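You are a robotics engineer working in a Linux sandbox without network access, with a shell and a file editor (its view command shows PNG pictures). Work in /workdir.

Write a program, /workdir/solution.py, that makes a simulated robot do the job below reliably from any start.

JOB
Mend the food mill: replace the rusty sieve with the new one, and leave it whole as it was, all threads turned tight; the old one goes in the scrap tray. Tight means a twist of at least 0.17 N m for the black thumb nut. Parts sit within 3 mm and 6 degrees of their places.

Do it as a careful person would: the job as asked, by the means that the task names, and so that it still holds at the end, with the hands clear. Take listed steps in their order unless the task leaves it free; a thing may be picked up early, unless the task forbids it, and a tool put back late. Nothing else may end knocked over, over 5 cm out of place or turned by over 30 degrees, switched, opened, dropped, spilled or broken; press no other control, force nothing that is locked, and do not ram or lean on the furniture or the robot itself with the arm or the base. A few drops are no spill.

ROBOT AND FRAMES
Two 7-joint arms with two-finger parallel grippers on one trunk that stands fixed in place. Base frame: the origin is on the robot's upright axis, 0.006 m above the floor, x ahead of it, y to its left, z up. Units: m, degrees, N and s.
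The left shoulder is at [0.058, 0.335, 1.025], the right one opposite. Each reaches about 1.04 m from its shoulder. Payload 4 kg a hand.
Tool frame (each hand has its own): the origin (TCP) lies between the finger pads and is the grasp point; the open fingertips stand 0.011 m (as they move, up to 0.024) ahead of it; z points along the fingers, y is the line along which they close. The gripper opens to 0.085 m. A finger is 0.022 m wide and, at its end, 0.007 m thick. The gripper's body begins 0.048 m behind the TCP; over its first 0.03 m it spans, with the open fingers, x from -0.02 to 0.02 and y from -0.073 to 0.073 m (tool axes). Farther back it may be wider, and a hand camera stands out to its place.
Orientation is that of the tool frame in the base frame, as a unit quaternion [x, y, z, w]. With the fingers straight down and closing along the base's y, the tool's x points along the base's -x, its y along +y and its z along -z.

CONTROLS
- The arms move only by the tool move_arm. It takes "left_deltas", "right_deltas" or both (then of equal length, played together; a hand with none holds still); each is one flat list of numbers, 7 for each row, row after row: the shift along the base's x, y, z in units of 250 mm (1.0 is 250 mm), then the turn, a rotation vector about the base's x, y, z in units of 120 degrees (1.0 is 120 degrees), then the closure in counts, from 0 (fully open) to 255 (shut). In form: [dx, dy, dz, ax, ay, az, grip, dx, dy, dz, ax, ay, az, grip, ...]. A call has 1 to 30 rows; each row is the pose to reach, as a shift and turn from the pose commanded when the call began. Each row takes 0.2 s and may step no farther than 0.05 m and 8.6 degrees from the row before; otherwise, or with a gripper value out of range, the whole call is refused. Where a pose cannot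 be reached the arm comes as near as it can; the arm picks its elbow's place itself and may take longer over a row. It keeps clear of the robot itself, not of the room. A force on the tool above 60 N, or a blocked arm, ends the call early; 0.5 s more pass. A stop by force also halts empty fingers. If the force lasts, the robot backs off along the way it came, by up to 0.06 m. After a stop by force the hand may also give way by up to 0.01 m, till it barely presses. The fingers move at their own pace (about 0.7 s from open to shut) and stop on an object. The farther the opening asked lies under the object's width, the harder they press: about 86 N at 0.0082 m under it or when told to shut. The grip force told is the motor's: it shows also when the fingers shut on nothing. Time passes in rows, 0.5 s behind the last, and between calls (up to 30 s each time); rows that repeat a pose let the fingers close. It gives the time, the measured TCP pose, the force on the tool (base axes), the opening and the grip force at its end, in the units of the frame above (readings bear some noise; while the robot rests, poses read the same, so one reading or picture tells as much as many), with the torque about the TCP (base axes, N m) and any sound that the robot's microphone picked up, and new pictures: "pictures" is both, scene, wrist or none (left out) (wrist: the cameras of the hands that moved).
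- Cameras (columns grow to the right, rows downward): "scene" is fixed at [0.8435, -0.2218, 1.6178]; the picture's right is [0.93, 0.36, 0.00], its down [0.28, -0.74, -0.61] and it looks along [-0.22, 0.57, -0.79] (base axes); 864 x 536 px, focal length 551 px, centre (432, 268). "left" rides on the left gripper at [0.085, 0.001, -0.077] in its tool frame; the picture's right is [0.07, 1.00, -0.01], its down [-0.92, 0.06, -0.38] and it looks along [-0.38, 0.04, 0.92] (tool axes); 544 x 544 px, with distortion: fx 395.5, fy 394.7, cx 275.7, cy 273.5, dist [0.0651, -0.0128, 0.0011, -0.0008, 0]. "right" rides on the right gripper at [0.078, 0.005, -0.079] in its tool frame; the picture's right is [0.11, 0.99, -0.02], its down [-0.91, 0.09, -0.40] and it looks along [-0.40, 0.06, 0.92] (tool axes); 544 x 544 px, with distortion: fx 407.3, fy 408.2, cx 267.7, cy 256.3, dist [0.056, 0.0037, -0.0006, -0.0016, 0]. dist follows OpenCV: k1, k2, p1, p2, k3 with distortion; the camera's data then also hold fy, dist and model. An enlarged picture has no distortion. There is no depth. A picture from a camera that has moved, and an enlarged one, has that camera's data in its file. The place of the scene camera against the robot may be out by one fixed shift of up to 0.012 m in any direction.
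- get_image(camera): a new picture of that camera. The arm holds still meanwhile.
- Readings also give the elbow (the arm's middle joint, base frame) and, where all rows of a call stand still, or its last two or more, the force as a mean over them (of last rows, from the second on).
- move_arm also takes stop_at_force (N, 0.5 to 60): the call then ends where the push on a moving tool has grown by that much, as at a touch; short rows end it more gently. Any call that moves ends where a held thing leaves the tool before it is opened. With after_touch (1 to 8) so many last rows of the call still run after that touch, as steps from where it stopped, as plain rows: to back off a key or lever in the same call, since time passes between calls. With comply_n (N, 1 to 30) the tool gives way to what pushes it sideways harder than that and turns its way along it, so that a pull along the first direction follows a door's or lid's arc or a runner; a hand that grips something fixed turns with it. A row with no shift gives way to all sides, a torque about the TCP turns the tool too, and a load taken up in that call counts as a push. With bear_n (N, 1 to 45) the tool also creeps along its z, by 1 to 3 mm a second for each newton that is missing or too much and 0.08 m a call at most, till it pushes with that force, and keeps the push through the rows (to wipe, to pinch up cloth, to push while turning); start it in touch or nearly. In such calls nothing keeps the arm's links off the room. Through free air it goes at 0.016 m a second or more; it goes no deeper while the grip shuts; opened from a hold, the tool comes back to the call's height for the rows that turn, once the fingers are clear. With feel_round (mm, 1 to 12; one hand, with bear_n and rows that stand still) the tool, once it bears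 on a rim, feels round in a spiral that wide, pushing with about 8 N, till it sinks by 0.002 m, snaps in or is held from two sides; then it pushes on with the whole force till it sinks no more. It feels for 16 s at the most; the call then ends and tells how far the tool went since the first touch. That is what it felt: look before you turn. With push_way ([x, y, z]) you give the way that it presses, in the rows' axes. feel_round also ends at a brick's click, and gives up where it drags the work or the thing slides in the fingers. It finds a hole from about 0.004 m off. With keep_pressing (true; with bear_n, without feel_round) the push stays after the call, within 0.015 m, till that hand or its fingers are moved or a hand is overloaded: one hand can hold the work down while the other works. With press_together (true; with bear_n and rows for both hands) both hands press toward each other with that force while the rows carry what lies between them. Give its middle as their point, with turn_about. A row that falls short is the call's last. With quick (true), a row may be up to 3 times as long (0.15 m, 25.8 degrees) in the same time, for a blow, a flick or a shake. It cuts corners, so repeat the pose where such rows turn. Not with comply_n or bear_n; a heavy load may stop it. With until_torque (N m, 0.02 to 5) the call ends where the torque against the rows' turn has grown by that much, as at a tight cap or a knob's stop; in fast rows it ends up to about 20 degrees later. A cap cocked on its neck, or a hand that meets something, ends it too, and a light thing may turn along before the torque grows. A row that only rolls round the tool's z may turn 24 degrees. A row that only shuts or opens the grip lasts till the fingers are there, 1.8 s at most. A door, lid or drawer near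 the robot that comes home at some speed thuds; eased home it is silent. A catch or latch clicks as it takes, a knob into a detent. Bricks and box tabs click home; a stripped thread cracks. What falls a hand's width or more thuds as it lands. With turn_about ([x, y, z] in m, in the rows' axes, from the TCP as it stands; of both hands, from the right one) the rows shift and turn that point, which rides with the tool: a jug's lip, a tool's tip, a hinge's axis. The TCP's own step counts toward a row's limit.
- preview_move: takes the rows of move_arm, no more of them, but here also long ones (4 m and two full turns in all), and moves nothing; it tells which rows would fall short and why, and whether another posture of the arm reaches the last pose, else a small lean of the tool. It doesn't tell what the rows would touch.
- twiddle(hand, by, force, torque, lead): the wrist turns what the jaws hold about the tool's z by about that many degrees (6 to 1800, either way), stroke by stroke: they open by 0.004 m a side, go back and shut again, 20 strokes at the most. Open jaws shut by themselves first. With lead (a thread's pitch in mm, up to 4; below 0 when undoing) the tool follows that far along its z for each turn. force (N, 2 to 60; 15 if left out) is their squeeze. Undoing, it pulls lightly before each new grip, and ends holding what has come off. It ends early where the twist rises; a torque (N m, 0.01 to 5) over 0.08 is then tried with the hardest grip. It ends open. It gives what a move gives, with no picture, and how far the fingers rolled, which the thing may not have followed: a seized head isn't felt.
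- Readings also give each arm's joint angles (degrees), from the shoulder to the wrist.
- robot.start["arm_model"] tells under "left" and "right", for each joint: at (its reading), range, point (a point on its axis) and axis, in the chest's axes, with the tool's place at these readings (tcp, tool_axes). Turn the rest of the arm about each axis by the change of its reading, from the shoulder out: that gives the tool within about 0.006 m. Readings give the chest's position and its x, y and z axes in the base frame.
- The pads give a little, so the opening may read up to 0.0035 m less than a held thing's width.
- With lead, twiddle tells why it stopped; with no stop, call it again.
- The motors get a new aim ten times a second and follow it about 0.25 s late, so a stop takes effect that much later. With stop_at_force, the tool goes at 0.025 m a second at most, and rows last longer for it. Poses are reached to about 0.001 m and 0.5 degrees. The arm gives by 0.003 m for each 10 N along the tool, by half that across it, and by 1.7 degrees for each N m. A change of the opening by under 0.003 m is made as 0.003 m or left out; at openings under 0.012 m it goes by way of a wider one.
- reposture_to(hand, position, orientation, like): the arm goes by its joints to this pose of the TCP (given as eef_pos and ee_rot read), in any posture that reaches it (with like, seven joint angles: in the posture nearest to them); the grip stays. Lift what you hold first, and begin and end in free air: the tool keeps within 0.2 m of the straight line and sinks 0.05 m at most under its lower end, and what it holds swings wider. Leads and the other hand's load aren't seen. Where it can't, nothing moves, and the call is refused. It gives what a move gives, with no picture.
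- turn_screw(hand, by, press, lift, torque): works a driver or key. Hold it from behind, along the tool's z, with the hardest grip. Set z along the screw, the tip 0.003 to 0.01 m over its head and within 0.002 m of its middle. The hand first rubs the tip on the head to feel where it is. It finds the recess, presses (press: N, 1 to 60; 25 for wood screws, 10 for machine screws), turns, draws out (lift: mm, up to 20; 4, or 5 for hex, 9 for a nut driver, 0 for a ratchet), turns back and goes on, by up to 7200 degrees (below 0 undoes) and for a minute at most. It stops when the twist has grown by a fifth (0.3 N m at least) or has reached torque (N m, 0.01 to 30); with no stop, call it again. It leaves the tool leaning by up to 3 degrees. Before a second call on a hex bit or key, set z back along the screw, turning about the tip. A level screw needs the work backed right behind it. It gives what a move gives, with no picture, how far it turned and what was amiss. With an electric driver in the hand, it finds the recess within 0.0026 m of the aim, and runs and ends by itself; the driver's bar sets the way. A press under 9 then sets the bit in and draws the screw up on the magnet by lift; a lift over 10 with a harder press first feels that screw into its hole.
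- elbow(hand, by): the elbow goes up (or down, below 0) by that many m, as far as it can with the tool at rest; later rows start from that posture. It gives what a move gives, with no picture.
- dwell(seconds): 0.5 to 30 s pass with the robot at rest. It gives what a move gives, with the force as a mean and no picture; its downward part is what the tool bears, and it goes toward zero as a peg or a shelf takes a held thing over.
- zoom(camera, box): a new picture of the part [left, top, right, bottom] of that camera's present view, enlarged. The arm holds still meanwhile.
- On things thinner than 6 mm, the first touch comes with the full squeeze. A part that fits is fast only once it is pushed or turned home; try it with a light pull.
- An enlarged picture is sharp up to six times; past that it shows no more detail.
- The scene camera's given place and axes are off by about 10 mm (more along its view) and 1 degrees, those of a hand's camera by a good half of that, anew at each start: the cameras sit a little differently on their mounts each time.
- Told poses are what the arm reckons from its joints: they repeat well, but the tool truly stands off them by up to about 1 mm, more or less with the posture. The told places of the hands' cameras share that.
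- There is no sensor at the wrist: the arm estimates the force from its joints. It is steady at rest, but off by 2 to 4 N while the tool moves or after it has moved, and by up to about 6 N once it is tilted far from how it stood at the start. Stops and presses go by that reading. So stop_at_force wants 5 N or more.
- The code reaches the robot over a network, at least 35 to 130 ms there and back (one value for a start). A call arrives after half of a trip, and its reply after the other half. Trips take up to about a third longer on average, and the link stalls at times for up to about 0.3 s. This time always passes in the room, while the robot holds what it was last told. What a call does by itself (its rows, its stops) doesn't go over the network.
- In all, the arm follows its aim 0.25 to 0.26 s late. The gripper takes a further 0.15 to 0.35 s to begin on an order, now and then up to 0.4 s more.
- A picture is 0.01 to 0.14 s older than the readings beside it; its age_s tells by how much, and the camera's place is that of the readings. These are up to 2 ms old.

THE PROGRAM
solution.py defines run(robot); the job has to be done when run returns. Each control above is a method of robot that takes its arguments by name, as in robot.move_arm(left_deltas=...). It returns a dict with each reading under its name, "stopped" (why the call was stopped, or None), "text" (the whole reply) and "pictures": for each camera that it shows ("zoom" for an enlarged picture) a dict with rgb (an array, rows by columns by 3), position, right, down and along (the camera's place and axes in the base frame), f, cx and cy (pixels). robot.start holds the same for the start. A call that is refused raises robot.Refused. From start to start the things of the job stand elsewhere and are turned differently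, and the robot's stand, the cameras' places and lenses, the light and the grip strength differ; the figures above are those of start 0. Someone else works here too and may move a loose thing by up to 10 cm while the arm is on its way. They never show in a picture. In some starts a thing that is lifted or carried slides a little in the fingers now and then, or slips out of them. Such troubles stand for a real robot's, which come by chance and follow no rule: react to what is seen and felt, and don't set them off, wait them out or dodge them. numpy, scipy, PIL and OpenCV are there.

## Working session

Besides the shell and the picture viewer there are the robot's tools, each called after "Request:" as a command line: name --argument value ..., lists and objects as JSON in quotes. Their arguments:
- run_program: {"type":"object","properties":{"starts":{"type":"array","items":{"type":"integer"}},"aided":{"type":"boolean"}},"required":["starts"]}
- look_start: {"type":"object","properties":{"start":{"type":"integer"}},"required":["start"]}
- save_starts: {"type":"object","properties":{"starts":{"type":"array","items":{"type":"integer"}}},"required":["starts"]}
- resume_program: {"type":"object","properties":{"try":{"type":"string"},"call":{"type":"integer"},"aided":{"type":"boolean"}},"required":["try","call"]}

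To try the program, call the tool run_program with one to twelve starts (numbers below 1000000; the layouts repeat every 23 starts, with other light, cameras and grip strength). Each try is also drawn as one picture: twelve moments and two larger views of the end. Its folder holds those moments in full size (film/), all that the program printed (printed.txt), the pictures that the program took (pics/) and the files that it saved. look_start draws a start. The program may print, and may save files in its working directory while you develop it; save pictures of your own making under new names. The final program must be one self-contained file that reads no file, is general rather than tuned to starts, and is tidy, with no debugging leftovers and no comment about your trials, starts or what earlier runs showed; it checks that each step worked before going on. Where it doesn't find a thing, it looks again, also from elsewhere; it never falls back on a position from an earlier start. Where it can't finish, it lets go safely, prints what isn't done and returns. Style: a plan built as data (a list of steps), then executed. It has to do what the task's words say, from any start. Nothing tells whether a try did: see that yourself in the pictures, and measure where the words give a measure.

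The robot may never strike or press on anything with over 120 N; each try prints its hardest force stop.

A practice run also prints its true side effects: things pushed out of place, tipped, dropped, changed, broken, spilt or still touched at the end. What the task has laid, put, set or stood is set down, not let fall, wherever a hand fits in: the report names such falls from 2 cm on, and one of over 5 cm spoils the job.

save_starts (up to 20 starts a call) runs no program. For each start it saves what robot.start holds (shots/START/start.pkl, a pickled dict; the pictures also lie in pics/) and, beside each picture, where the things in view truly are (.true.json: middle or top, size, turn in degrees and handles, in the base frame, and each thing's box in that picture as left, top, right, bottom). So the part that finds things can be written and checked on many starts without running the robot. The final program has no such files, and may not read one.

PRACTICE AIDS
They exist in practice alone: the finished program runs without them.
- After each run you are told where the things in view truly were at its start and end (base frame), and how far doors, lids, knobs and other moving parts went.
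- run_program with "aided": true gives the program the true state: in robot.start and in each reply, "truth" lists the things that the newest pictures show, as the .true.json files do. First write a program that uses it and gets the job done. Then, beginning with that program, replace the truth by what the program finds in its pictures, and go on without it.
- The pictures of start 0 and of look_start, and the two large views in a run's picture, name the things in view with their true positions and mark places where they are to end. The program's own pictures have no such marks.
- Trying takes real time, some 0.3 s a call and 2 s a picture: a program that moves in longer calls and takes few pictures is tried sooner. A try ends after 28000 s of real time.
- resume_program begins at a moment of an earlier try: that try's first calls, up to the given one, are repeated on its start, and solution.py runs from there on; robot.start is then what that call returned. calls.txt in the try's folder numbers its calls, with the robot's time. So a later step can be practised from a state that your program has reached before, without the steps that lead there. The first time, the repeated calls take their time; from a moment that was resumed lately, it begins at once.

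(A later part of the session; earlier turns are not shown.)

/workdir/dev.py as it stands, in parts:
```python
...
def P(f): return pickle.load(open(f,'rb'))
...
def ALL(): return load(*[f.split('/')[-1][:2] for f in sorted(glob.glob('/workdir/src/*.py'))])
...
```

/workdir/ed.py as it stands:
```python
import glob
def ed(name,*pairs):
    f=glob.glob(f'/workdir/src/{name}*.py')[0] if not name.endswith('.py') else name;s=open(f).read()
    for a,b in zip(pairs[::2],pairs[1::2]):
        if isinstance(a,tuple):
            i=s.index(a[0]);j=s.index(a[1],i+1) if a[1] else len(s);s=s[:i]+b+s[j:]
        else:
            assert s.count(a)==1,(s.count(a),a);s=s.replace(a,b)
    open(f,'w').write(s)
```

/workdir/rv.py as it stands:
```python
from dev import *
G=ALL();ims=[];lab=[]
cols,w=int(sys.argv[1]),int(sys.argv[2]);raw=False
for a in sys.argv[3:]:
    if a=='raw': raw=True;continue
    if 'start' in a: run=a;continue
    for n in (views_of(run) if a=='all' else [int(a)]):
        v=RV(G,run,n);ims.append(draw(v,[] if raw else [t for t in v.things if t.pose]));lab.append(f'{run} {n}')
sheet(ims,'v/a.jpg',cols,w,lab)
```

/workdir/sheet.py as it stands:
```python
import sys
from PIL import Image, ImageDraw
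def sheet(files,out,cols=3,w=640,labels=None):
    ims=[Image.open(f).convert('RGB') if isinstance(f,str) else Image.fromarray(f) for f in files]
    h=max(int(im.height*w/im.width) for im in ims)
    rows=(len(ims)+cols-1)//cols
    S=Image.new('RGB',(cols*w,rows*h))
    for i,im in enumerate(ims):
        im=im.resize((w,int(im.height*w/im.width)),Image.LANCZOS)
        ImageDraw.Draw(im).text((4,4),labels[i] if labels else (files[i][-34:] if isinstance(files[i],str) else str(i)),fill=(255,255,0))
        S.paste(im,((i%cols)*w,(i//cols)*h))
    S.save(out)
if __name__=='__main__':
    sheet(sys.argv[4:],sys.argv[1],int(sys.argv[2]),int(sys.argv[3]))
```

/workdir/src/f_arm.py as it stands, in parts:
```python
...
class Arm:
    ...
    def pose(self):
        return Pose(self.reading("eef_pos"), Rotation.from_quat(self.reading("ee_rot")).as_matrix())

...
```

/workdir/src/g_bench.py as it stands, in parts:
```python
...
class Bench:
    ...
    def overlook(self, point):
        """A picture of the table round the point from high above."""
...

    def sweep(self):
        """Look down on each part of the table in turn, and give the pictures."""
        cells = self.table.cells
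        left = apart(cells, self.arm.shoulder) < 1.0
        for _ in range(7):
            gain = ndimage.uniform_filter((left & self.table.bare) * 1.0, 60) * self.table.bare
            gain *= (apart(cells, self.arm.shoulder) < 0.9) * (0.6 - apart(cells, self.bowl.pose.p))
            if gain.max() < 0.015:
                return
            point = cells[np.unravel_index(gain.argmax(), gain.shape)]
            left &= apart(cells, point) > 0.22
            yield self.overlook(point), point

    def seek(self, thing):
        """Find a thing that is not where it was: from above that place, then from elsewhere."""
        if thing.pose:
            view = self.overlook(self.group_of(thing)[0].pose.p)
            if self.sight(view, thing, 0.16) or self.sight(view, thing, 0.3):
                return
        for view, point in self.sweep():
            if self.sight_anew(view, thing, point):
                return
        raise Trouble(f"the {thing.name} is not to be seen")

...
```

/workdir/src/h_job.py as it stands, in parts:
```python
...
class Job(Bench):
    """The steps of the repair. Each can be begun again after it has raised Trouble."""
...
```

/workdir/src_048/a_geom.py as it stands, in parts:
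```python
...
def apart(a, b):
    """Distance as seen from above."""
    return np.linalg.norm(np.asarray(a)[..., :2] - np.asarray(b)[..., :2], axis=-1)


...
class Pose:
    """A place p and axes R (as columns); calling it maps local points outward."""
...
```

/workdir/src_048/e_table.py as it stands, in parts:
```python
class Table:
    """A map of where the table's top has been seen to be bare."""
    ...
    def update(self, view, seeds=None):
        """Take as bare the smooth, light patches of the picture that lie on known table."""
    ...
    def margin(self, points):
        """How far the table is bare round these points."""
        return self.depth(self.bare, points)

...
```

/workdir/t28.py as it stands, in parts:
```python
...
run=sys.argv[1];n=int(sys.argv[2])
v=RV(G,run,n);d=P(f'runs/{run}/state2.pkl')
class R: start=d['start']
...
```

Request:
run_program --starts '[145,146,147,148,149,150,151,152,157,158,159,163]'

```text
start 145: the program ran to its end; ended at 806 s after 335 calls; force stops 0; side effects: none; picture: runs/049_start145/film.png
truly, at the start (base frame, m): food mill bowl middle [0.522, 0.619, 0.764], turned 8.0 degrees; new sieve middle [0.76, 0.403, 0.728], turned 60.0 degrees; mill paddle middle [0.576, 0.626, 0.778], turned 8.0 degrees; blue mill bridge middle [0.576, 0.626, 0.797], turned 8.0 degrees; black thumb nut middle [0.589, 0.528, 0.811], turned 111.0 degrees; black thumb nut middle [0.563, 0.725, 0.811], turned 8.0 degrees; mill crank middle [0.604, 0.63, 0.823], turned 8.0 degrees; rusty sieve middle [0.576, 0.626, 0.747], turned 8.0 degrees; scrap top [0.821, 0.219, 0.72], turned -44.0 degrees; tablecloth clip middle [0.633, -0.122, 0.739], turned 42.0 degrees
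truly, at the end (base frame, m): food mill bowl middle [0.518, 0.622, 0.764], turned 8.0 degrees; new sieve middle [0.572, 0.63, 0.747], turned 45.0 degrees; mill paddle middle [0.572, 0.63, 0.777], turned 8.0 degrees; blue mill bridge middle [0.572, 0.63, 0.797], turned 8.0 degrees; black thumb nut middle [0.585, 0.532, 0.811], turned 90.0 degrees; black thumb nut middle [0.558, 0.728, 0.811], turned 10.0 degrees; mill crank middle [0.6, 0.634, 0.823], turned 8.0 degrees; rusty sieve middle [0.822, 0.219, 0.732], turned 8.0 degrees; scrap top [0.821, 0.219, 0.72], turned -44.0 degrees
The mill is mended.

start 146: the program ran to its end; ended at 922 s after 380 calls; force stops 0; side effects: none; picture: runs/049_start146/film.png
truly, at the start (base frame, m): food mill bowl middle [0.602, 0.541, 0.77], turned -37.0 degrees; new sieve middle [0.793, 0.368, 0.732], turned 150.0 degrees; mill paddle middle [0.648, 0.507, 0.784], turned -37.0 degrees; blue mill bridge middle [0.648, 0.507, 0.805], turned -37.0 degrees; black thumb nut middle [0.584, 0.424, 0.821], turned -86.0 degrees; black thumb nut middle [0.711, 0.59, 0.82], turned 61.0 degrees; mill crank middle [0.672, 0.488, 0.832], turned -37.0 degrees; rusty sieve middle [0.648, 0.507, 0.752], turned -37.0 degrees; scrap top [0.952, 0.095, 0.724], turned -56.0 degrees; tablecloth clip middle [0.695, -0.182, 0.742], turned 35.0 degrees; magazine middle [0.845, -0.461, 0.795], turned 29.0 degrees; magazine middle [0.849, -0.469, 0.805], turned 32.0 degrees; magazine middle [0.845, -0.448, 0.785], turned 48.0 degrees; magazine middle [0.846, -0.449, 0.775], turned 22.0 degrees
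truly, at the end (base frame, m): food mill bowl middle [0.6, 0.54, 0.77], turned -37.0 degrees; new sieve middle [0.645, 0.504, 0.752], turned 89.0 degrees; mill paddle middle [0.645, 0.504, 0.784], turned -37.0 degrees; blue mill bridge middle [0.645, 0.505, 0.805], turned -37.0 degrees; black thumb nut middle [0.583, 0.422, 0.819], turned 166.0 degrees; black thumb nut middle [0.709, 0.589, 0.819], turned 102.0 degrees; mill crank middle [0.669, 0.486, 0.832], turned -37.0 degrees; rusty sieve middle [0.954, 0.095, 0.736], turned 5.0 degrees; scrap top [0.952, 0.095, 0.724], turned -56.0 degrees
Trouble: stopped in row 25 (left hand): the held thing left the tool; the commanded pose is now the measured one
The mill is mended.

start 147: the program ran to its end; ended at 677 s after 311 calls; force stops 0; side effects: none; picture: runs/049_start147/film.png
truly, at the start (base frame, m): food mill bowl middle [0.617, 0.602, 0.777], turned -33.0 degrees; new sieve middle [0.719, 0.34, 0.741], turned -36.0 degrees; mill paddle middle [0.662, 0.572, 0.79], turned -33.0 degrees; blue mill bridge middle [0.662, 0.572, 0.809], turned -33.0 degrees; black thumb nut middle [0.608, 0.49, 0.824], turned 127.0 degrees; black thumb nut middle [0.717, 0.654, 0.825], turned 54.0 degrees; mill crank middle [0.686, 0.557, 0.835], turned -33.0 degrees; rusty sieve middle [0.662, 0.572, 0.76], turned -33.0 degrees; scrap top [0.897, 0.104, 0.734], turned -57.0 degrees; tablecloth clip middle [0.64, -0.183, 0.752], turned 35.0 degrees
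truly, at the end (base frame, m): food mill bowl middle [0.614, 0.545, 0.777], turned 43.0 degrees; new sieve middle [0.654, 0.582, 0.76], turned -12.0 degrees; mill paddle middle [0.654, 0.581, 0.79], turned 41.0 degrees; blue mill bridge middle [0.654, 0.581, 0.809], turned 43.0 degrees; black thumb nut middle [0.518, 0.73, 0.739], turned 108.0 degrees; black thumb nut middle [0.512, 0.757, 0.739], turned 104.0 degrees; mill crank middle [0.675, 0.6, 0.835], turned 41.0 degrees; rusty sieve middle [0.897, 0.105, 0.745], turned 0.0 degrees; scrap top [0.897, 0.104, 0.734], turned -57.0 degrees
Trouble: the scrap tray is not to be seen
Trouble: stopped in row 10 (left hand): the held thing left the tool; the commanded pose is now the measured one
Trouble: something is in the way at the thumb nut
Trouble: something is in the way at the thumb nut
Trouble: something is in the way at the thumb nut
Trouble: something is in the way at the thumb nut
Trouble: something is in the way at the thumb nut
Not done: screw the second thumb nut tight; screw the first thumb nut tight; let go of the handle again; turn the mill back as it stood; turn the crank back as it stood; stand clear

start 148: the program ran to its end; ended at 826 s after 361 calls; force stops 0; side effects: none; picture: runs/049_start148/film.png
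truly, at the start (base frame, m): food mill bowl middle [0.499, 0.603, 0.762], turned -45.0 degrees; new sieve middle [0.724, 0.539, 0.725], turned -146.0 degrees; mill paddle middle [0.538, 0.563, 0.776], turned -45.0 degrees; blue mill bridge middle [0.538, 0.563, 0.797], turned -45.0 degrees; black thumb nut middle [0.465, 0.49, 0.812], turned -97.0 degrees; black thumb nut middle [0.612, 0.635, 0.813], turned -162.0 degrees; mill crank middle [0.559, 0.542, 0.824], turned -45.0 degrees; rusty sieve middle [0.538, 0.563, 0.745], turned -45.0 degrees; scrap top [0.814, 0.401, 0.717], turned -29.0 degrees; tablecloth clip middle [0.675, 0.021, 0.735], turned 52.0 degrees
truly, at the end (base frame, m): food mill bowl middle [0.497, 0.605, 0.762], turned -45.0 degrees; new sieve middle [0.536, 0.564, 0.745], turned 131.0 degrees; mill paddle middle [0.536, 0.564, 0.776], turned -44.0 degrees; blue mill bridge middle [0.537, 0.564, 0.797], turned -45.0 degrees; black thumb nut middle [0.465, 0.492, 0.811], turned 17.0 degrees; black thumb nut middle [0.609, 0.638, 0.811], turned 77.0 degrees; mill crank middle [0.557, 0.543, 0.824], turned -44.0 degrees; rusty sieve middle [0.815, 0.401, 0.729], turned 25.0 degrees; scrap top [0.814, 0.401, 0.717], turned -29.0 degrees
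The mill is mended.

start 149: the program ran to its end; ended at 760 s after 317 calls; force stops 0; side effects: none; picture: runs/049_start149/film.png
truly, at the start (base frame, m): food mill bowl middle [0.597, 0.624, 0.763], turned -28.0 degrees; new sieve middle [0.698, 0.347, 0.726], turned 14.0 degrees; mill paddle middle [0.647, 0.598, 0.777], turned -28.0 degrees; blue mill bridge middle [0.646, 0.598, 0.797], turned -28.0 degrees; black thumb nut middle [0.598, 0.508, 0.813], turned -45.0 degrees; black thumb nut middle [0.695, 0.688, 0.812], turned -28.0 degrees; mill crank middle [0.672, 0.584, 0.824], turned -28.0 degrees; rusty sieve middle [0.646, 0.598, 0.746], turned -28.0 degrees; scrap top [0.845, 0.232, 0.719], turned -48.0 degrees; tablecloth clip middle [0.645, -0.08, 0.737], turned 43.0 degrees
truly, at the end (base frame, m): food mill bowl middle [0.594, 0.625, 0.763], turned -27.0 degrees; new sieve middle [0.643, 0.598, 0.746], turned -31.0 degrees; mill paddle middle [0.643, 0.598, 0.777], turned -28.0 degrees; blue mill bridge middle [0.644, 0.598, 0.797], turned -27.0 degrees; black thumb nut middle [0.597, 0.508, 0.812], turned 91.0 degrees; black thumb nut middle [0.69, 0.69, 0.812], turned 116.0 degrees; mill crank middle [0.669, 0.584, 0.824], turned -28.0 degrees; rusty sieve middle [0.845, 0.232, 0.73], turned 10.0 degrees; scrap top [0.845, 0.232, 0.719], turned -48.0 degrees; leaflet middle [0.987, 0.51, 0.84], turned -50.0 degrees
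The mill is mended.

start 150: the program ran to its end; ended at 830 s after 353 calls; force stops 0; side effects: none; picture: runs/049_start150/film.png
truly, at the start (base frame, m): food mill bowl middle [0.476, 0.602, 0.768], turned -19.0 degrees; new sieve middle [0.699, 0.405, 0.732], turned 124.0 degrees; mill paddle middle [0.528, 0.584, 0.782], turned -19.0 degrees; blue mill bridge middle [0.528, 0.584, 0.802], turned -19.0 degrees; black thumb nut middle [0.495, 0.489, 0.817], turned -176.0 degrees; black thumb nut middle [0.56, 0.679, 0.816], turned -19.0 degrees; mill crank middle [0.555, 0.575, 0.828], turned -19.0 degrees; rusty sieve middle [0.528, 0.584, 0.751], turned -19.0 degrees; scrap top [0.817, 0.327, 0.725], turned -25.0 degrees; tablecloth clip middle [0.664, -0.019, 0.742], turned 49.0 degrees
truly, at the end (base frame, m): food mill bowl middle [0.472, 0.603, 0.768], turned -18.0 degrees; new sieve middle [0.524, 0.585, 0.751], turned 81.0 degrees; mill paddle middle [0.524, 0.585, 0.782], turned -18.0 degrees; blue mill bridge middle [0.525, 0.585, 0.802], turned -18.0 degrees; black thumb nut middle [0.493, 0.491, 0.816], turned -16.0 degrees; black thumb nut middle [0.556, 0.681, 0.816], turned -178.0 degrees; mill crank middle [0.552, 0.576, 0.828], turned -18.0 degrees; rusty sieve middle [0.816, 0.327, 0.736], turned 18.0 degrees; scrap top [0.817, 0.327, 0.725], turned -25.0 degrees; leaflet middle [0.888, 0.655, 0.846], turned -41.0 degrees
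The mill is mended.

start 151: the program ran to its end; ended at 855 s after 364 calls; force stops 0; side effects: none; picture: runs/049_start151/film.png
truly, at the start (base frame, m): food mill bowl middle [0.494, 0.579, 0.772], turned -29.0 degrees; new sieve middle [0.822, 0.449, 0.736], turned 137.0 degrees; mill paddle middle [0.542, 0.553, 0.786], turned -29.0 degrees; blue mill bridge middle [0.542, 0.553, 0.805], turned -29.0 degrees; black thumb nut middle [0.494, 0.465, 0.821], turned -132.0 degrees; black thumb nut middle [0.589, 0.64, 0.821], turned 148.0 degrees; mill crank middle [0.567, 0.539, 0.832], turned -29.0 degrees; rusty sieve middle [0.542, 0.553, 0.755], turned -29.0 degrees; scrap top [0.746, 0.274, 0.729], turned -126.0 degrees; tablecloth clip middle [0.666, -0.098, 0.747], turned 43.0 degrees
truly, at the end (base frame, m): food mill bowl middle [0.496, 0.578, 0.772], turned -29.0 degrees; new sieve middle [0.542, 0.551, 0.755], turned 76.0 degrees; mill paddle middle [0.543, 0.552, 0.786], turned -30.0 degrees; blue mill bridge middle [0.543, 0.552, 0.805], turned -29.0 degrees; black thumb nut middle [0.496, 0.464, 0.82], turned 23.0 degrees; black thumb nut middle [0.591, 0.639, 0.82], turned -35.0 degrees; mill crank middle [0.567, 0.537, 0.832], turned -30.0 degrees; rusty sieve middle [0.746, 0.274, 0.74], turned 15.0 degrees; scrap top [0.746, 0.274, 0.729], turned -126.0 degrees
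The mill is mended.

start 152: the program ran to its end; ended at 958 s after 391 calls; force stops 0; side effects: none; picture: runs/049_start152/film.png
truly, at the start (base frame, m): food mill bowl middle [0.506, 0.605, 0.759], turned -22.0 degrees; new sieve middle [0.66, 0.405, 0.722], turned -39.0 degrees; mill paddle middle [0.558, 0.584, 0.773], turned -22.0 degrees; blue mill bridge middle [0.557, 0.584, 0.793], turned -22.0 degrees; black thumb nut middle [0.519, 0.49, 0.807], turned -22.0 degrees; black thumb nut middle [0.596, 0.678, 0.809], turned -88.0 degrees; mill crank middle [0.584, 0.573, 0.82], turned -22.0 degrees; rusty sieve middle [0.557, 0.584, 0.742], turned -22.0 degrees; scrap top [0.816, 0.36, 0.714], turned -29.0 degrees; tablecloth clip middle [0.675, -0.015, 0.733], turned 51.0 degrees
truly, at the end (base frame, m): food mill bowl middle [0.503, 0.613, 0.759], turned -22.0 degrees; new sieve middle [0.555, 0.591, 0.742], turned -84.0 degrees; mill paddle middle [0.555, 0.59, 0.773], turned -24.0 degrees; blue mill bridge middle [0.555, 0.591, 0.793], turned -22.0 degrees; black thumb nut middle [0.516, 0.498, 0.807], turned 171.0 degrees; black thumb nut middle [0.593, 0.686, 0.807], turned 78.0 degrees; mill crank middle [0.581, 0.578, 0.82], turned -24.0 degrees; rusty sieve middle [0.815, 0.359, 0.726], turned 20.0 degrees; scrap top [0.816, 0.36, 0.714], turned -29.0 degrees
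The mill is mended.

start 157: the program ran to its end; ended at 812 s after 336 calls; force stops 0; side effects: none; picture: runs/049_start157/film.png
truly, at the start (base frame, m): food mill bowl middle [0.543, 0.657, 0.772], turned -14.0 degrees; new sieve middle [0.687, 0.332, 0.736], turned -134.0 degrees; mill paddle middle [0.596, 0.644, 0.786], turned -14.0 degrees; blue mill bridge middle [0.596, 0.644, 0.805], turned -14.0 degrees; black thumb nut middle [0.571, 0.547, 0.821], turned 21.0 degrees; black thumb nut middle [0.621, 0.741, 0.82], turned -158.0 degrees; mill crank middle [0.624, 0.637, 0.832], turned -14.0 degrees; rusty sieve middle [0.596, 0.644, 0.755], turned -14.0 degrees; scrap top [0.841, 0.172, 0.728], turned -33.0 degrees; tablecloth clip middle [0.624, -0.134, 0.746], turned 41.0 degrees
truly, at the end (base frame, m): food mill bowl middle [0.537, 0.654, 0.772], turned -13.0 degrees; new sieve middle [0.589, 0.641, 0.755], turned -163.0 degrees; mill paddle middle [0.589, 0.641, 0.786], turned -16.0 degrees; blue mill bridge middle [0.589, 0.642, 0.805], turned -13.0 degrees; black thumb nut middle [0.567, 0.544, 0.82], turned 49.0 degrees; black thumb nut middle [0.613, 0.739, 0.82], turned 134.0 degrees; mill crank middle [0.617, 0.633, 0.832], turned -16.0 degrees; rusty sieve middle [0.84, 0.172, 0.74], turned 4.0 degrees; scrap top [0.841, 0.172, 0.728], turned -33.0 degrees
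The mill is mended.

start 158: the program ran to its end; ended at 919 s after 385 calls; force stops 0; side effects: none; picture: runs/049_start158/film.png
truly, at the start (base frame, m): food mill bowl middle [0.525, 0.587, 0.761], turned -21.0 degrees; new sieve middle [0.719, 0.429, 0.725], turned -149.0 degrees; mill paddle middle [0.576, 0.567, 0.775], turned -21.0 degrees; blue mill bridge middle [0.576, 0.567, 0.795], turned -21.0 degrees; black thumb nut middle [0.54, 0.474, 0.809], turned -21.0 degrees; black thumb nut middle [0.612, 0.661, 0.809], turned -21.0 degrees; mill crank middle [0.603, 0.557, 0.822], turned -21.0 degrees; rusty sieve middle [0.576, 0.567, 0.744], turned -21.0 degrees; scrap top [0.828, 0.269, 0.718], turned -48.0 degrees; tablecloth clip middle [0.637, -0.082, 0.736], turned 43.0 degrees
truly, at the end (base frame, m): food mill bowl middle [0.522, 0.585, 0.761], turned -20.0 degrees; new sieve middle [0.574, 0.566, 0.744], turned 163.0 degrees; mill paddle middle [0.574, 0.566, 0.775], turned -21.0 degrees; blue mill bridge middle [0.574, 0.566, 0.795], turned -20.0 degrees; black thumb nut middle [0.54, 0.472, 0.809], turned 135.0 degrees; black thumb nut middle [0.609, 0.661, 0.809], turned 164.0 degrees; mill crank middle [0.601, 0.556, 0.822], turned -21.0 degrees; rusty sieve middle [0.829, 0.269, 0.729], turned 13.0 degrees; scrap top [0.828, 0.269, 0.718], turned -48.0 degrees
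The mill is mended.

start 159: the program ran to its end; ended at 921 s after 374 calls; force stops 0; side effects: none; picture: runs/049_start159/film.png
truly, at the start (base frame, m): food mill bowl middle [0.605, 0.499, 0.766], turned -87.0 degrees; new sieve middle [0.73, 0.215, 0.73], turned -57.0 degrees; mill paddle middle [0.608, 0.445, 0.78], turned -87.0 degrees; blue mill bridge middle [0.608, 0.446, 0.799], turned -87.0 degrees; black thumb nut middle [0.509, 0.44, 0.813], turned 48.0 degrees; black thumb nut middle [0.706, 0.451, 0.813], turned -87.0 degrees; mill crank middle [0.609, 0.417, 0.825], turned -87.0 degrees; rusty sieve middle [0.608, 0.446, 0.749], turned -87.0 degrees; scrap top [0.848, 0.091, 0.723], turned -62.0 degrees
truly, at the end (base frame, m): food mill bowl middle [0.602, 0.5, 0.766], turned -86.0 degrees; new sieve middle [0.606, 0.446, 0.749], turned -155.0 degrees; mill paddle middle [0.606, 0.446, 0.78], turned -86.0 degrees; blue mill bridge middle [0.606, 0.446, 0.799], turned -85.0 degrees; black thumb nut middle [0.508, 0.438, 0.813], turned 53.0 degrees; black thumb nut middle [0.704, 0.453, 0.813], turned -76.0 degrees; mill crank middle [0.608, 0.418, 0.825], turned -86.0 degrees; rusty sieve middle [0.848, 0.091, 0.734], turned 7.0 degrees; scrap top [0.848, 0.091, 0.723], turned -62.0 degrees
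The mill is mended.

start 163: the program ran to its end; ended at 733 s after 322 calls; force stops 0; side effects: none; picture: runs/049_start163/film.png
truly, at the start (base frame, m): food mill bowl middle [0.671, 0.415, 0.761], turned -92.0 degrees; new sieve middle [0.865, 0.238, 0.724], turned 147.0 degrees; mill paddle middle [0.669, 0.359, 0.776], turned -92.0 degrees; blue mill bridge middle [0.669, 0.359, 0.796], turned -92.0 degrees; black thumb nut middle [0.567, 0.363, 0.811], turned -46.0 degrees; black thumb nut middle [0.771, 0.355, 0.81], turned 37.0 degrees; mill crank middle [0.668, 0.33, 0.822], turned -92.0 degrees; rusty sieve middle [0.669, 0.359, 0.744], turned -92.0 degrees; scrap top [0.9, 0.091, 0.716], turned -75.0 degrees; tablecloth clip middle [0.64, -0.218, 0.735], turned 32.0 degrees; magazine middle [0.777, -0.504, 0.788], turned 26.0 degrees; magazine middle [0.778, -0.491, 0.778], turned 45.0 degrees; magazine middle [0.781, -0.511, 0.798], turned 29.0 degrees; magazine middle [0.779, -0.491, 0.768], turned 20.0 degrees; magazine middle [0.79, -0.505, 0.758], turned 24.0 degrees
truly, at the end (base frame, m): food mill bowl middle [0.667, 0.421, 0.761], turned -92.0 degrees; new sieve middle [0.665, 0.365, 0.744], turned 37.0 degrees; mill paddle middle [0.665, 0.365, 0.776], turned -93.0 degrees; blue mill bridge middle [0.665, 0.365, 0.796], turned -92.0 degrees; black thumb nut middle [0.563, 0.368, 0.81], turned -81.0 degrees; black thumb nut middle [0.767, 0.361, 0.81], turned -104.0 degrees; mill crank middle [0.663, 0.336, 0.822], turned -93.0 degrees; rusty sieve middle [0.9, 0.091, 0.728], turned 9.0 degrees; scrap top [0.9, 0.091, 0.716], turned -75.0 degrees
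The mill is mended.
```

```bash
cd /workdir && python3 sm.py 049; grep -h END runs/049*/log.txt | awk '{printf $7" "}'; echo; for d in runs/049*; do echo -n "${d: -3}: "; grep -E "parts|STEP 14" $d/log.txt | awk '$3=="STEP"{printf "| "} $3=="parts" && ($4>0.15||$5>0.15){printf "%s/%s ",$4,$5}'; echo; done;  sed -n '/STEP 13/,$p' runs/049_start147/log.txt | cut -c1-140 | grep -v "^.*view$" | head -34; grep -E "STEP 2|SIGHTED|seen scrap|TROUBLE" runs/049_start147/log.txt | head -14 | cut -c1-100
```

```text
049_start145 tw 0.02 0.02 .43 | 0.01 0.05 .28 | h -0.3---+ -0.2---+ 0.1 0.1 F7@74l/s4 ev  low 
049_start146 tw .00 0.04 0.06 .29 | 0.12 0.04 0.10 .24 .13 .29 | h -0.1----+ 1.4----+ -0.3 0.0 F5@50l/s4 ev 149/s5! low 171t.56
049_start147 tw  h 0.9-----+ 0.6------+ F7@168l/s5 ev 35/s2! 265/s13:thud 265/s13! 276/s13! 283/s13! 290/s13! 297/s13! 304/s13! low 271t.55
049_start148 tw 0.02 0.00 .00 0.02 .00 .53 | 0.01 .02 .00 0.01 0.01 .00 .21 .28 .47 | h 1.4----+ 0.3---+ 0.8 -1.4 F7@52l/s4 ev  low 
049_start149 tw 0.06 .00 .00 .36 | 0.10 0.01 .30 | h -0.2---+ 0.2-+ -0.0 0.0 F6@36r/s3 ev  low 
049_start150 tw 0.01 0.04 0.02 0.02 .34 | .05 0.01 0.10 .02 .18 .29 | h -0.2-----+ 1.1---+ 0.0 -0.0 F7@70l/s4 ev  low 
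049_start151 tw 0.01 .00 .00 0.06 .00 .30 | 0.05 .00 0.10 0.03 .00 .24 .54 | h 1.2-----+ 1.5-----+ -0.3 0.1 F7@58l/s4 ev 190/s9?new low 
049_start152 tw 0.05 0.04 0.03 0.34 0.15 .43 | 0.01 0.03 .03 0.02 .00 .56 | h 1.6-----+ -0.5------+ -1.4 -1.2 F6@128l/s5 ev  low 
049_start157 tw 0.07 0.01 .00 0.01 .38 | 0.03 0.05 0.02 .31 | h 0.2---+ 0.8---+ -0.2 -0.0 F7@128l/s5 ev  low 
049_start158 tw 0.10 0.09 0.09 0.15 0.11 .51 | 0.10 .10 0.12 0.34 0.08 0.34 .34 | h -0.3------+ -0.4------+ -1.4 -1.4 F7@144l/s5 ev  low 
049_start159 tw .00 0.09 .00 0.02 .47 | .00 .02 .00 0.03 .34 | h -0.3-----+ -0.2-----+ -0.1 0.0 F6@148l/s5 ev  low 
049_start163 tw 0.06 0.02 .27 .54 | 0.00 0.03 .20 .58 | h 0.6---+ -0.5-+ -0.2 -0.0 F7@34r/s3 ev  low 
302 304 302 304 303 304 296 303 304 303 297 304 
145: 0.47/0.43 | 0.30/0.28 
146: 0.33/0.29 | 0.46/0.24 0.13/0.28 0.29/0.36 
147: 
148: 0.53/0.66 | 0.22/0.00 0.21/0.34 0.28/0.42 0.47/0.56 
149: 0.37/0.36 | 0.34/0.30 
150: 0.38/0.34 | 0.18/0.36 0.29/0.54 
151: 0.36/0.30 | 0.24/0.36 0.55/0.54 
152: 0.47/0.43 | 0.56/0.60 
157: 0.38/0.48 | 0.31/0.47 
158: 0.51/0.64 | 0.49/0.34 
159: 0.47/0.62 | 0.16/0.00 0.02/0.19 0.44/0.34 
163: 0.40/0.27 0.54/0.54 | 0.20/0.67 0.69/0.58 
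258 576 STEP 13 screw the second thumb nut tight real 1076 mem 302
259 577     grip 1 l p(637.5 554.7 990.0) e(-0.6 -0.1 -0.4) r0.1 F[2, -1, -1] Tz-0.05 w33.9 g0 j[-41, 34, -34, 80, 28, 51, -21]
260 581     move 11 l p(441.7 640.2 787.8) e(-0.1 -0.6 0.1) r0.3 F[1, -1, 2] Tz-0.12 w33.9 g0 j[-55, 46, -25, 96, 26, 44, -25]
261 581   seen thumb nut (441.3 641.0 730.7) yaw -29.8 tilt 0.3 size 0.939 share 0.74
262 583     move 2 l p(440.7 641.7 781.8) e(-0.6 0.7 0.1) r0.2 F[1, -2, 2] Tz0.03 w33.9 g0 j[-55, 46, -25, 96, 26, 44, -25]
263 585     feel 9 l p(440.8 641.2 758.2) e(-0.5 0.2 0.5) r0.2 F[2, -2, 3] Tz-0.09 w33.9 g0 j[-54, 49, -23, 96, 28, 41, -26]
264 587     grip 1 l p(440.7 641.2 758.2) e(-0.6 0.2 0.5) r0.2 F[2, -2, 3] Tz-0.08 w24.0 g43 j[-54, 49, -23, 96, 28, 41, -26]
264 587   held thumb nut (0.2 0.6 24.2) [ 0.005  0.003 -1.   ]
265 590     !! move_arm heard: thud | stopped in row 10 (left hand): the held thing left the tool; the commanded pose is now the measured on
265 590     move 23 l p(502.9 609.6 875.4) e(0.0 0.0 0.0) r0.0 F[1, -1, 2] Tz-0.22 w17.9 g0 j[-45, 40, -22, 84, 17, 58, -44]
265 590 TROUBLE stopped in row 10 (left hand): the held thing left the tool; the commanded pose is now the measured one
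266 590     grip 1 l p(502.8 609.2 875.5) e(-0.1 -0.4 0.1) r0.2 F[2, -1, 2] Tz-0.13 w29.1 g0 j[-45, 40, -22, 84, 17, 58, -44]
267 592     move 4 l p(502.6 609.3 905.5) e(-0.3 -0.3 0.1) r0.2 F[2, -1, 0] Tz-0.04 w29.1 g0 j[-46, 38, -23, 82, 16, 63, -43]
267 592 STEP 13 screw the second thumb nut tight real 1112 mem 302
268 593     grip 1 l p(502.5 609.3 905.5) e(-0.4 -0.3 0.1) r0.2 F[3, -1, 0] Tz-0.04 w35.2 g0 j[-46, 38, -23, 82, 16, 63, -43]
269 595     grip 1 l p(502.6 609.3 905.5) e(-0.3 -0.3 0.1) r0.2 F[2, -1, 0] Tz-0.03 w85.1 g0 j[-46, 38, -23, 82, 16, 63, -43]
270 597     move 8 l p(495.4 586.5 1070.4) e(-0.8 -0.1 0.3) r0.2 F[3, -2, 1] Tz0.09 w85.1 g0 j[-58, 15, -35, 92, 13, 54, -13]
271 597   seen thumb nut (517.9 729.3 729.9) yaw -21.6 tilt 0.0 size 0.939 share 0.55
272 604     grip 1 l p(495.5 586.6 1070.1) e(-0.7 0.0 0.0) r0.3 F[3, -2, 1] Tz0.08 w34.9 g0 j[-58, 15, -35, 92, 13, 54, -13]
273 608     move 10 l p(517.6 729.3 786.4) e(-0.3 -0.0 -0.5) r0.2 F[2, -1, 2] Tz-0.11 w34.9 g0 j[-51, 57, -21, 68, 21, 59, -22]
274 608   seen thumb nut (518.2 729.1 729.9) yaw 18.1 tilt 0.0 size 0.939 share 0.71
275 613     move 2 l p(517.9 728.8 780.3) e(-0.3 -0.3 -0.6) r0.3 F[1, -2, 3] Tz-0.20 w34.9 g0 j[-51, 57, -20, 68, 20, 58, -25]
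276 615     !! move_arm stopped in row 7 (left hand): the force on the tool changed by as much as was asked; the commanded pose now lies on 
276 615     feel 9 l p(518.3 729.3 771.4) e(0.0 0.0 0.0) r0.0 F[3, -1, 3] Tz0.03 w34.9 g0 j[-50, 58, -20, 68, 20, 57, -26]
276 615 TROUBLE something is in the way at the thumb nut
277 616     grip 1 l p(518.3 729.3 771.3) e(0.0 0.0 -0.1) r0.6 F[2, -1, 2] Tz-0.04 w44.8 g0 j[-50, 58, -20, 68, 20, 58, -25]
278 618     move 4 l p(517.9 729.5 801.6) e(-0.4 0.2 0.2) r0.6 F[2, -1, 2] Tz-0.23 w44.8 g0 j[-51, 56, -20, 67, 19, 61, -24]
278 618 STEP 13 screw the second thumb nut tight real 1179 mem 302
279 619     grip 1 l p(517.7 728.7 801.6) e(-0.6 -0.6 0.2) r0.6 F[1, -2, 2] Tz-0.16 w34.9 g0 j[-51, 56, -20, 67, 19, 61, -25]
280 621     move 2 l p(517.7 728.2 786.7) e(-0.5 -0.9 -0.2) r0.4 F[2, -1, 2] Tz-0.14 w34.9 g0 j[-50, 57, -20, 68, 19, 59, -25]
281 621   seen thumb nut (517.9 729.4 729.9) yaw 18.3 tilt 0.0 size 0.939 share 0.75
282 624     move 2 l p(517.6 728.8 780.1) e(-0.3 -0.6 -0.8) r0.4 F[2, -1, 3] Tz-0.14 w34.9 g0 j[-50, 57, -20, 68, 19, 58, -25]
283 626     !! move_arm stopped in row 7 (left hand): the force on the tool changed by as much as was asked; the commanded pose now lies on 
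283 626     feel 9 l p(518.3 728.9 771.5) e(0.0 0.0 0.0) r0.0 F[1, -2, 2] Tz0.03 w34.9 g0 j[-50, 58, -19, 68, 19, 57, -25]
20 57 STEP 2 find the new sieve and the scrap tray real 54 mem 302
23 64   NOT SIGHTED new sieve
23 64   NOT SIGHTED scrap tray
25 68   NOT SIGHTED new sieve
25 68   NOT SIGHTED scrap tray
27 72   NOT SIGHTED scrap tray
29 76   NOT SIGHTED scrap tray
31 80   NOT SIGHTED scrap tray
33 83   NOT SIGHTED scrap tray
35 88   NOT SIGHTED scrap tray
35 88 TROUBLE the scrap tray is not to be seen
35 88 STEP 2 find the new sieve and the scrap tray real 79 mem 302
37 92   NOT SIGHTED scrap tray
39 95   NOT SIGHTED scrap tray
```

```bash
cd /workdir && sed -n '/STEP 2/,/STEP 3/p' runs/049_start147/log.txt | grep -E "seen|view" | cut -c1-100 | tr '\n' ';'; echo; grep -E "seen new|NOT SIGHTED" runs/049_start151/log.txt | cut -c1-100; for d in runs/04[89]*; do echo -n "$(sed -n '/STEP 2/,/STEP 3/p' $d/log.txt | grep -c view) "; done; python3 rv.py 4 350 raw 049_start147 23 25 27 29 31 33 35 37 39 41 274 049_start151 190
```

```text
23 64   view;25 68   view;27 72   view;27 72   seen new sieve (719.1 340.0 729.9) yaw 0.0 tilt 0.0 size 0.939 share 0.85;29 76   view;31 80   view;33 83   view;35 88   view;35 88 TROUBLE the scrap tray is not to be seen;37 92   view;39 95   view;41 99   view;43 102   view;45 107   view;45 107   seen scrap tray (896.0 103.6 730.0) yaw 33.1 tilt 0.0 size 0.900 share 0.83;
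24 67   NOT SIGHTED new sieve
24 67   NOT SIGHTED scrap tray
26 71   seen new sieve (822.9 447.9 725.1) yaw 0.0 tilt 0.0 size 0.948 share 0.81
190 429   NOT SIGHTED new sieve
193 434   seen new sieve (749.4 488.7 725.1) yaw 0.0 tilt 0.0 size 0.948 share 0.74
196 440   seen new sieve (748.4 488.5 725.1) yaw 0.0 tilt 0.0 size 0.948 share 0.94
201 450   seen new sieve (542.6 552.1 844.0) yaw 11.5 tilt 0.5 size 0.948 share 0.73
207 459   seen new sieve (543.0 552.4 744.6) yaw 11.7 tilt 0.1 size 0.948 share 0.88
5 1 1 1 5 4 4 3 4 3 5 2 4 6 12 2 4 4 2 4 5 2 4 2 
```

View /workdir/v/a.jpg

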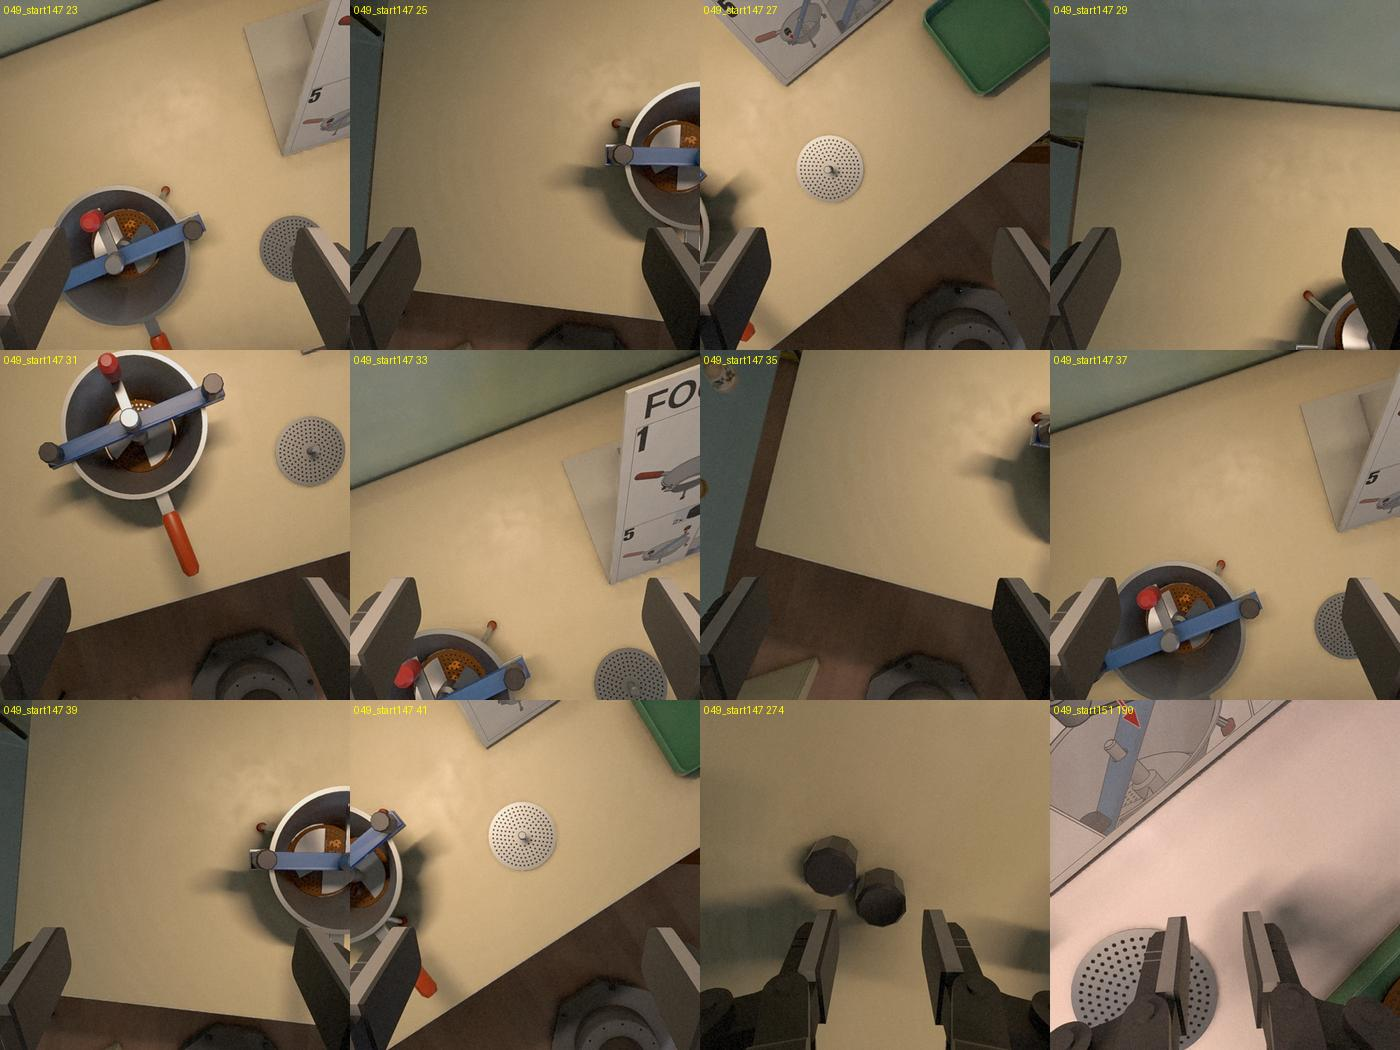

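```bash
cd /workdir && cp -r src src_049 && python3 - <<'E'
from ed import ed
ed('g_',('    def sweep(self):','    def seek('),'''    def sweep(self):
        """Look down on the table at ever closer places, and give the pictures."""
        cells = self.table.cells
        worth = (apart(cells, self.arm.shoulder) < 0.9) * (1 - apart(cells, self.bowl.pose.p))
        gaps = np.full(worth.shape, 0.3)
        for _ in range(12):
            gain = gaps * worth * (self.table.margin(cells) > 0.05)
            point = cells[np.unravel_index(gain.argmax(), gain.shape)]
            if gain.max() < 0.06:
                return
            gaps = np.minimum(gaps, apart(cells, point))
            yield self.overlook(point), point

''')
E
cat > t31.py <<'E'
from dev import *
G=ALL();globals().update(G);ims=[];lab=[]
for run in sorted(glob.glob('runs/04[89]*')):
    try: d=P(f'{run}/state2.pkl');d3=P(f'{run}/state{sys.argv[1]}.pkl');d4=P(f'{run}/state3.pkl')
    except FileNotFoundError: continue
    class R: start=d['start']
    j=Job(R);j.arm=[a for a in j.arms if a.side==d['side']][0]
    for t,x in zip(j.things,d4['things']): t.pose=x[1] and Pose(*x[1]);t.size=x[2]
    j.table=Table(np.zeros(3));j.table.cells,j.table.bare,j.table.height=d3['table']
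    j.overlook=lambda p:None
    pts=np.array([p for _,p in j.sweep()])
    f=lambda t:[int(i) for i in np.nonzero(apart(pts,t.pose.p)<0.19)[0]]
    print(run[-3:],len(pts),'tray',f(j.tray),'%.2f'%apart(pts,j.tray.pose.p).min(),'new',f(j.new))
    im=np.dstack([j.table.bare*150]*3).astype(np.uint8).copy();px=lambda p:tuple(int(x) for x in ((p-j.table.cells[0,0])[1::-1]/0.005))
    for i,p in enumerate(pts): cv2.circle(im,px(p),2,(255,255,0),-1);cv2.putText(im,str(i),px(p),0,0.4,(255,255,0))
    for t,c in((j.tray,(0,255,0)),(j.new,(0,0,255)),(j.bowl,(255,0,0))): cv2.circle(im,px(t.pose.p),5,c,-1)
    ims.append(im);lab.append(run[-3:])
sheet(ims,'v/a.jpg',6,260,lab)
E
python3 t31.py 3 | tr '\n' ';'; echo; python3 t31.py 2 | tr '\n' ';'
```

```text
138 12 tray [3, 8] 0.15 new [1, 3, 5, 8];139 12 tray [3, 6, 8] 0.12 new [6];141 12 tray [2, 4, 11] 0.15 new [2, 4, 7];142 12 tray [4, 11] 0.14 new [2, 4, 8];143 12 tray [10] 0.13 new [4, 9, 10];144 12 tray [5, 9] 0.14 new [3, 5, 9, 10];153 12 tray [6, 11] 0.13 new [1, 3];154 12 tray [8] 0.14 new [1, 5];155 12 tray [1, 5] 0.13 new [5, 7];156 12 tray [3, 7, 11] 0.14 new [1, 3, 4, 7];160 12 tray [4, 10] 0.16 new [0];145 12 tray [5] 0.13 new [2, 5, 7];146 12 tray [5] 0.13 new [0, 3, 5, 10, 11];147 12 tray [5] 0.12 new [1, 5, 9, 10];148 12 tray [3, 5, 10] 0.15 new [0, 3];149 12 tray [3, 10] 0.15 new [1];150 12 tray [4, 8] 0.15 new [3, 9];151 12 tray [3, 4, 8] 0.13 new [4, 8];152 12 tray [2, 5] 0.14 new [2];157 12 tray [9] 0.14 new [3, 9];158 12 tray [3, 6, 8] 0.14 new [0, 3, 6, 7];159 12 tray [8] 0.16 new [1, 4, 11];163 12 tray [3, 10] 0.14 new [0, 3, 8];
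138 12 tray [3, 6, 11] 0.15 new [0, 3, 5, 6];139 12 tray [3, 5, 7] 0.14 new [0];141 12 tray [3, 5] 0.15 new [0, 5, 6, 10];142 12 tray [2] 0.19 new [0, 5, 6];143 12 tray [3, 5] 0.15 new [3, 5, 9];144 12 tray [3] 0.18 new [0, 3, 6];153 12 tray [3, 10] 0.13 new [0, 6];154 12 tray [3] 0.17 new [0, 7, 11];155 12 tray [0, 3] 0.16 new [3, 6, 7];156 12 tray [3, 5, 6] 0.15 new [1, 3, 6, 10];160 12 tray [1, 4, 8] 0.13 new [1];145 12 tray [8] 0.14 new [3, 7];146 12 tray [] 0.21 new [0, 5, 6];147 12 tray [] 0.23 new [0, 3, 5, 7];148 12 tray [3, 10, 11] 0.15 new [0, 5, 11];149 12 tray [6, 8, 10] 0.15 new [3, 10];150 12 tray [2, 8] 0.14 new [4, 8];151 12 tray [1] 0.13 new [1];152 12 tray [4] 0.13 new [0];157 12 tray [11] 0.16 new [3, 6, 11];158 12 tray [3, 7, 10] 0.14 new [0, 3, 6, 10];159 12 tray [5, 6, 10] 0.12 new [0, 5, 6];163 10 tray [3, 6] 0.15 new [1, 6];
```

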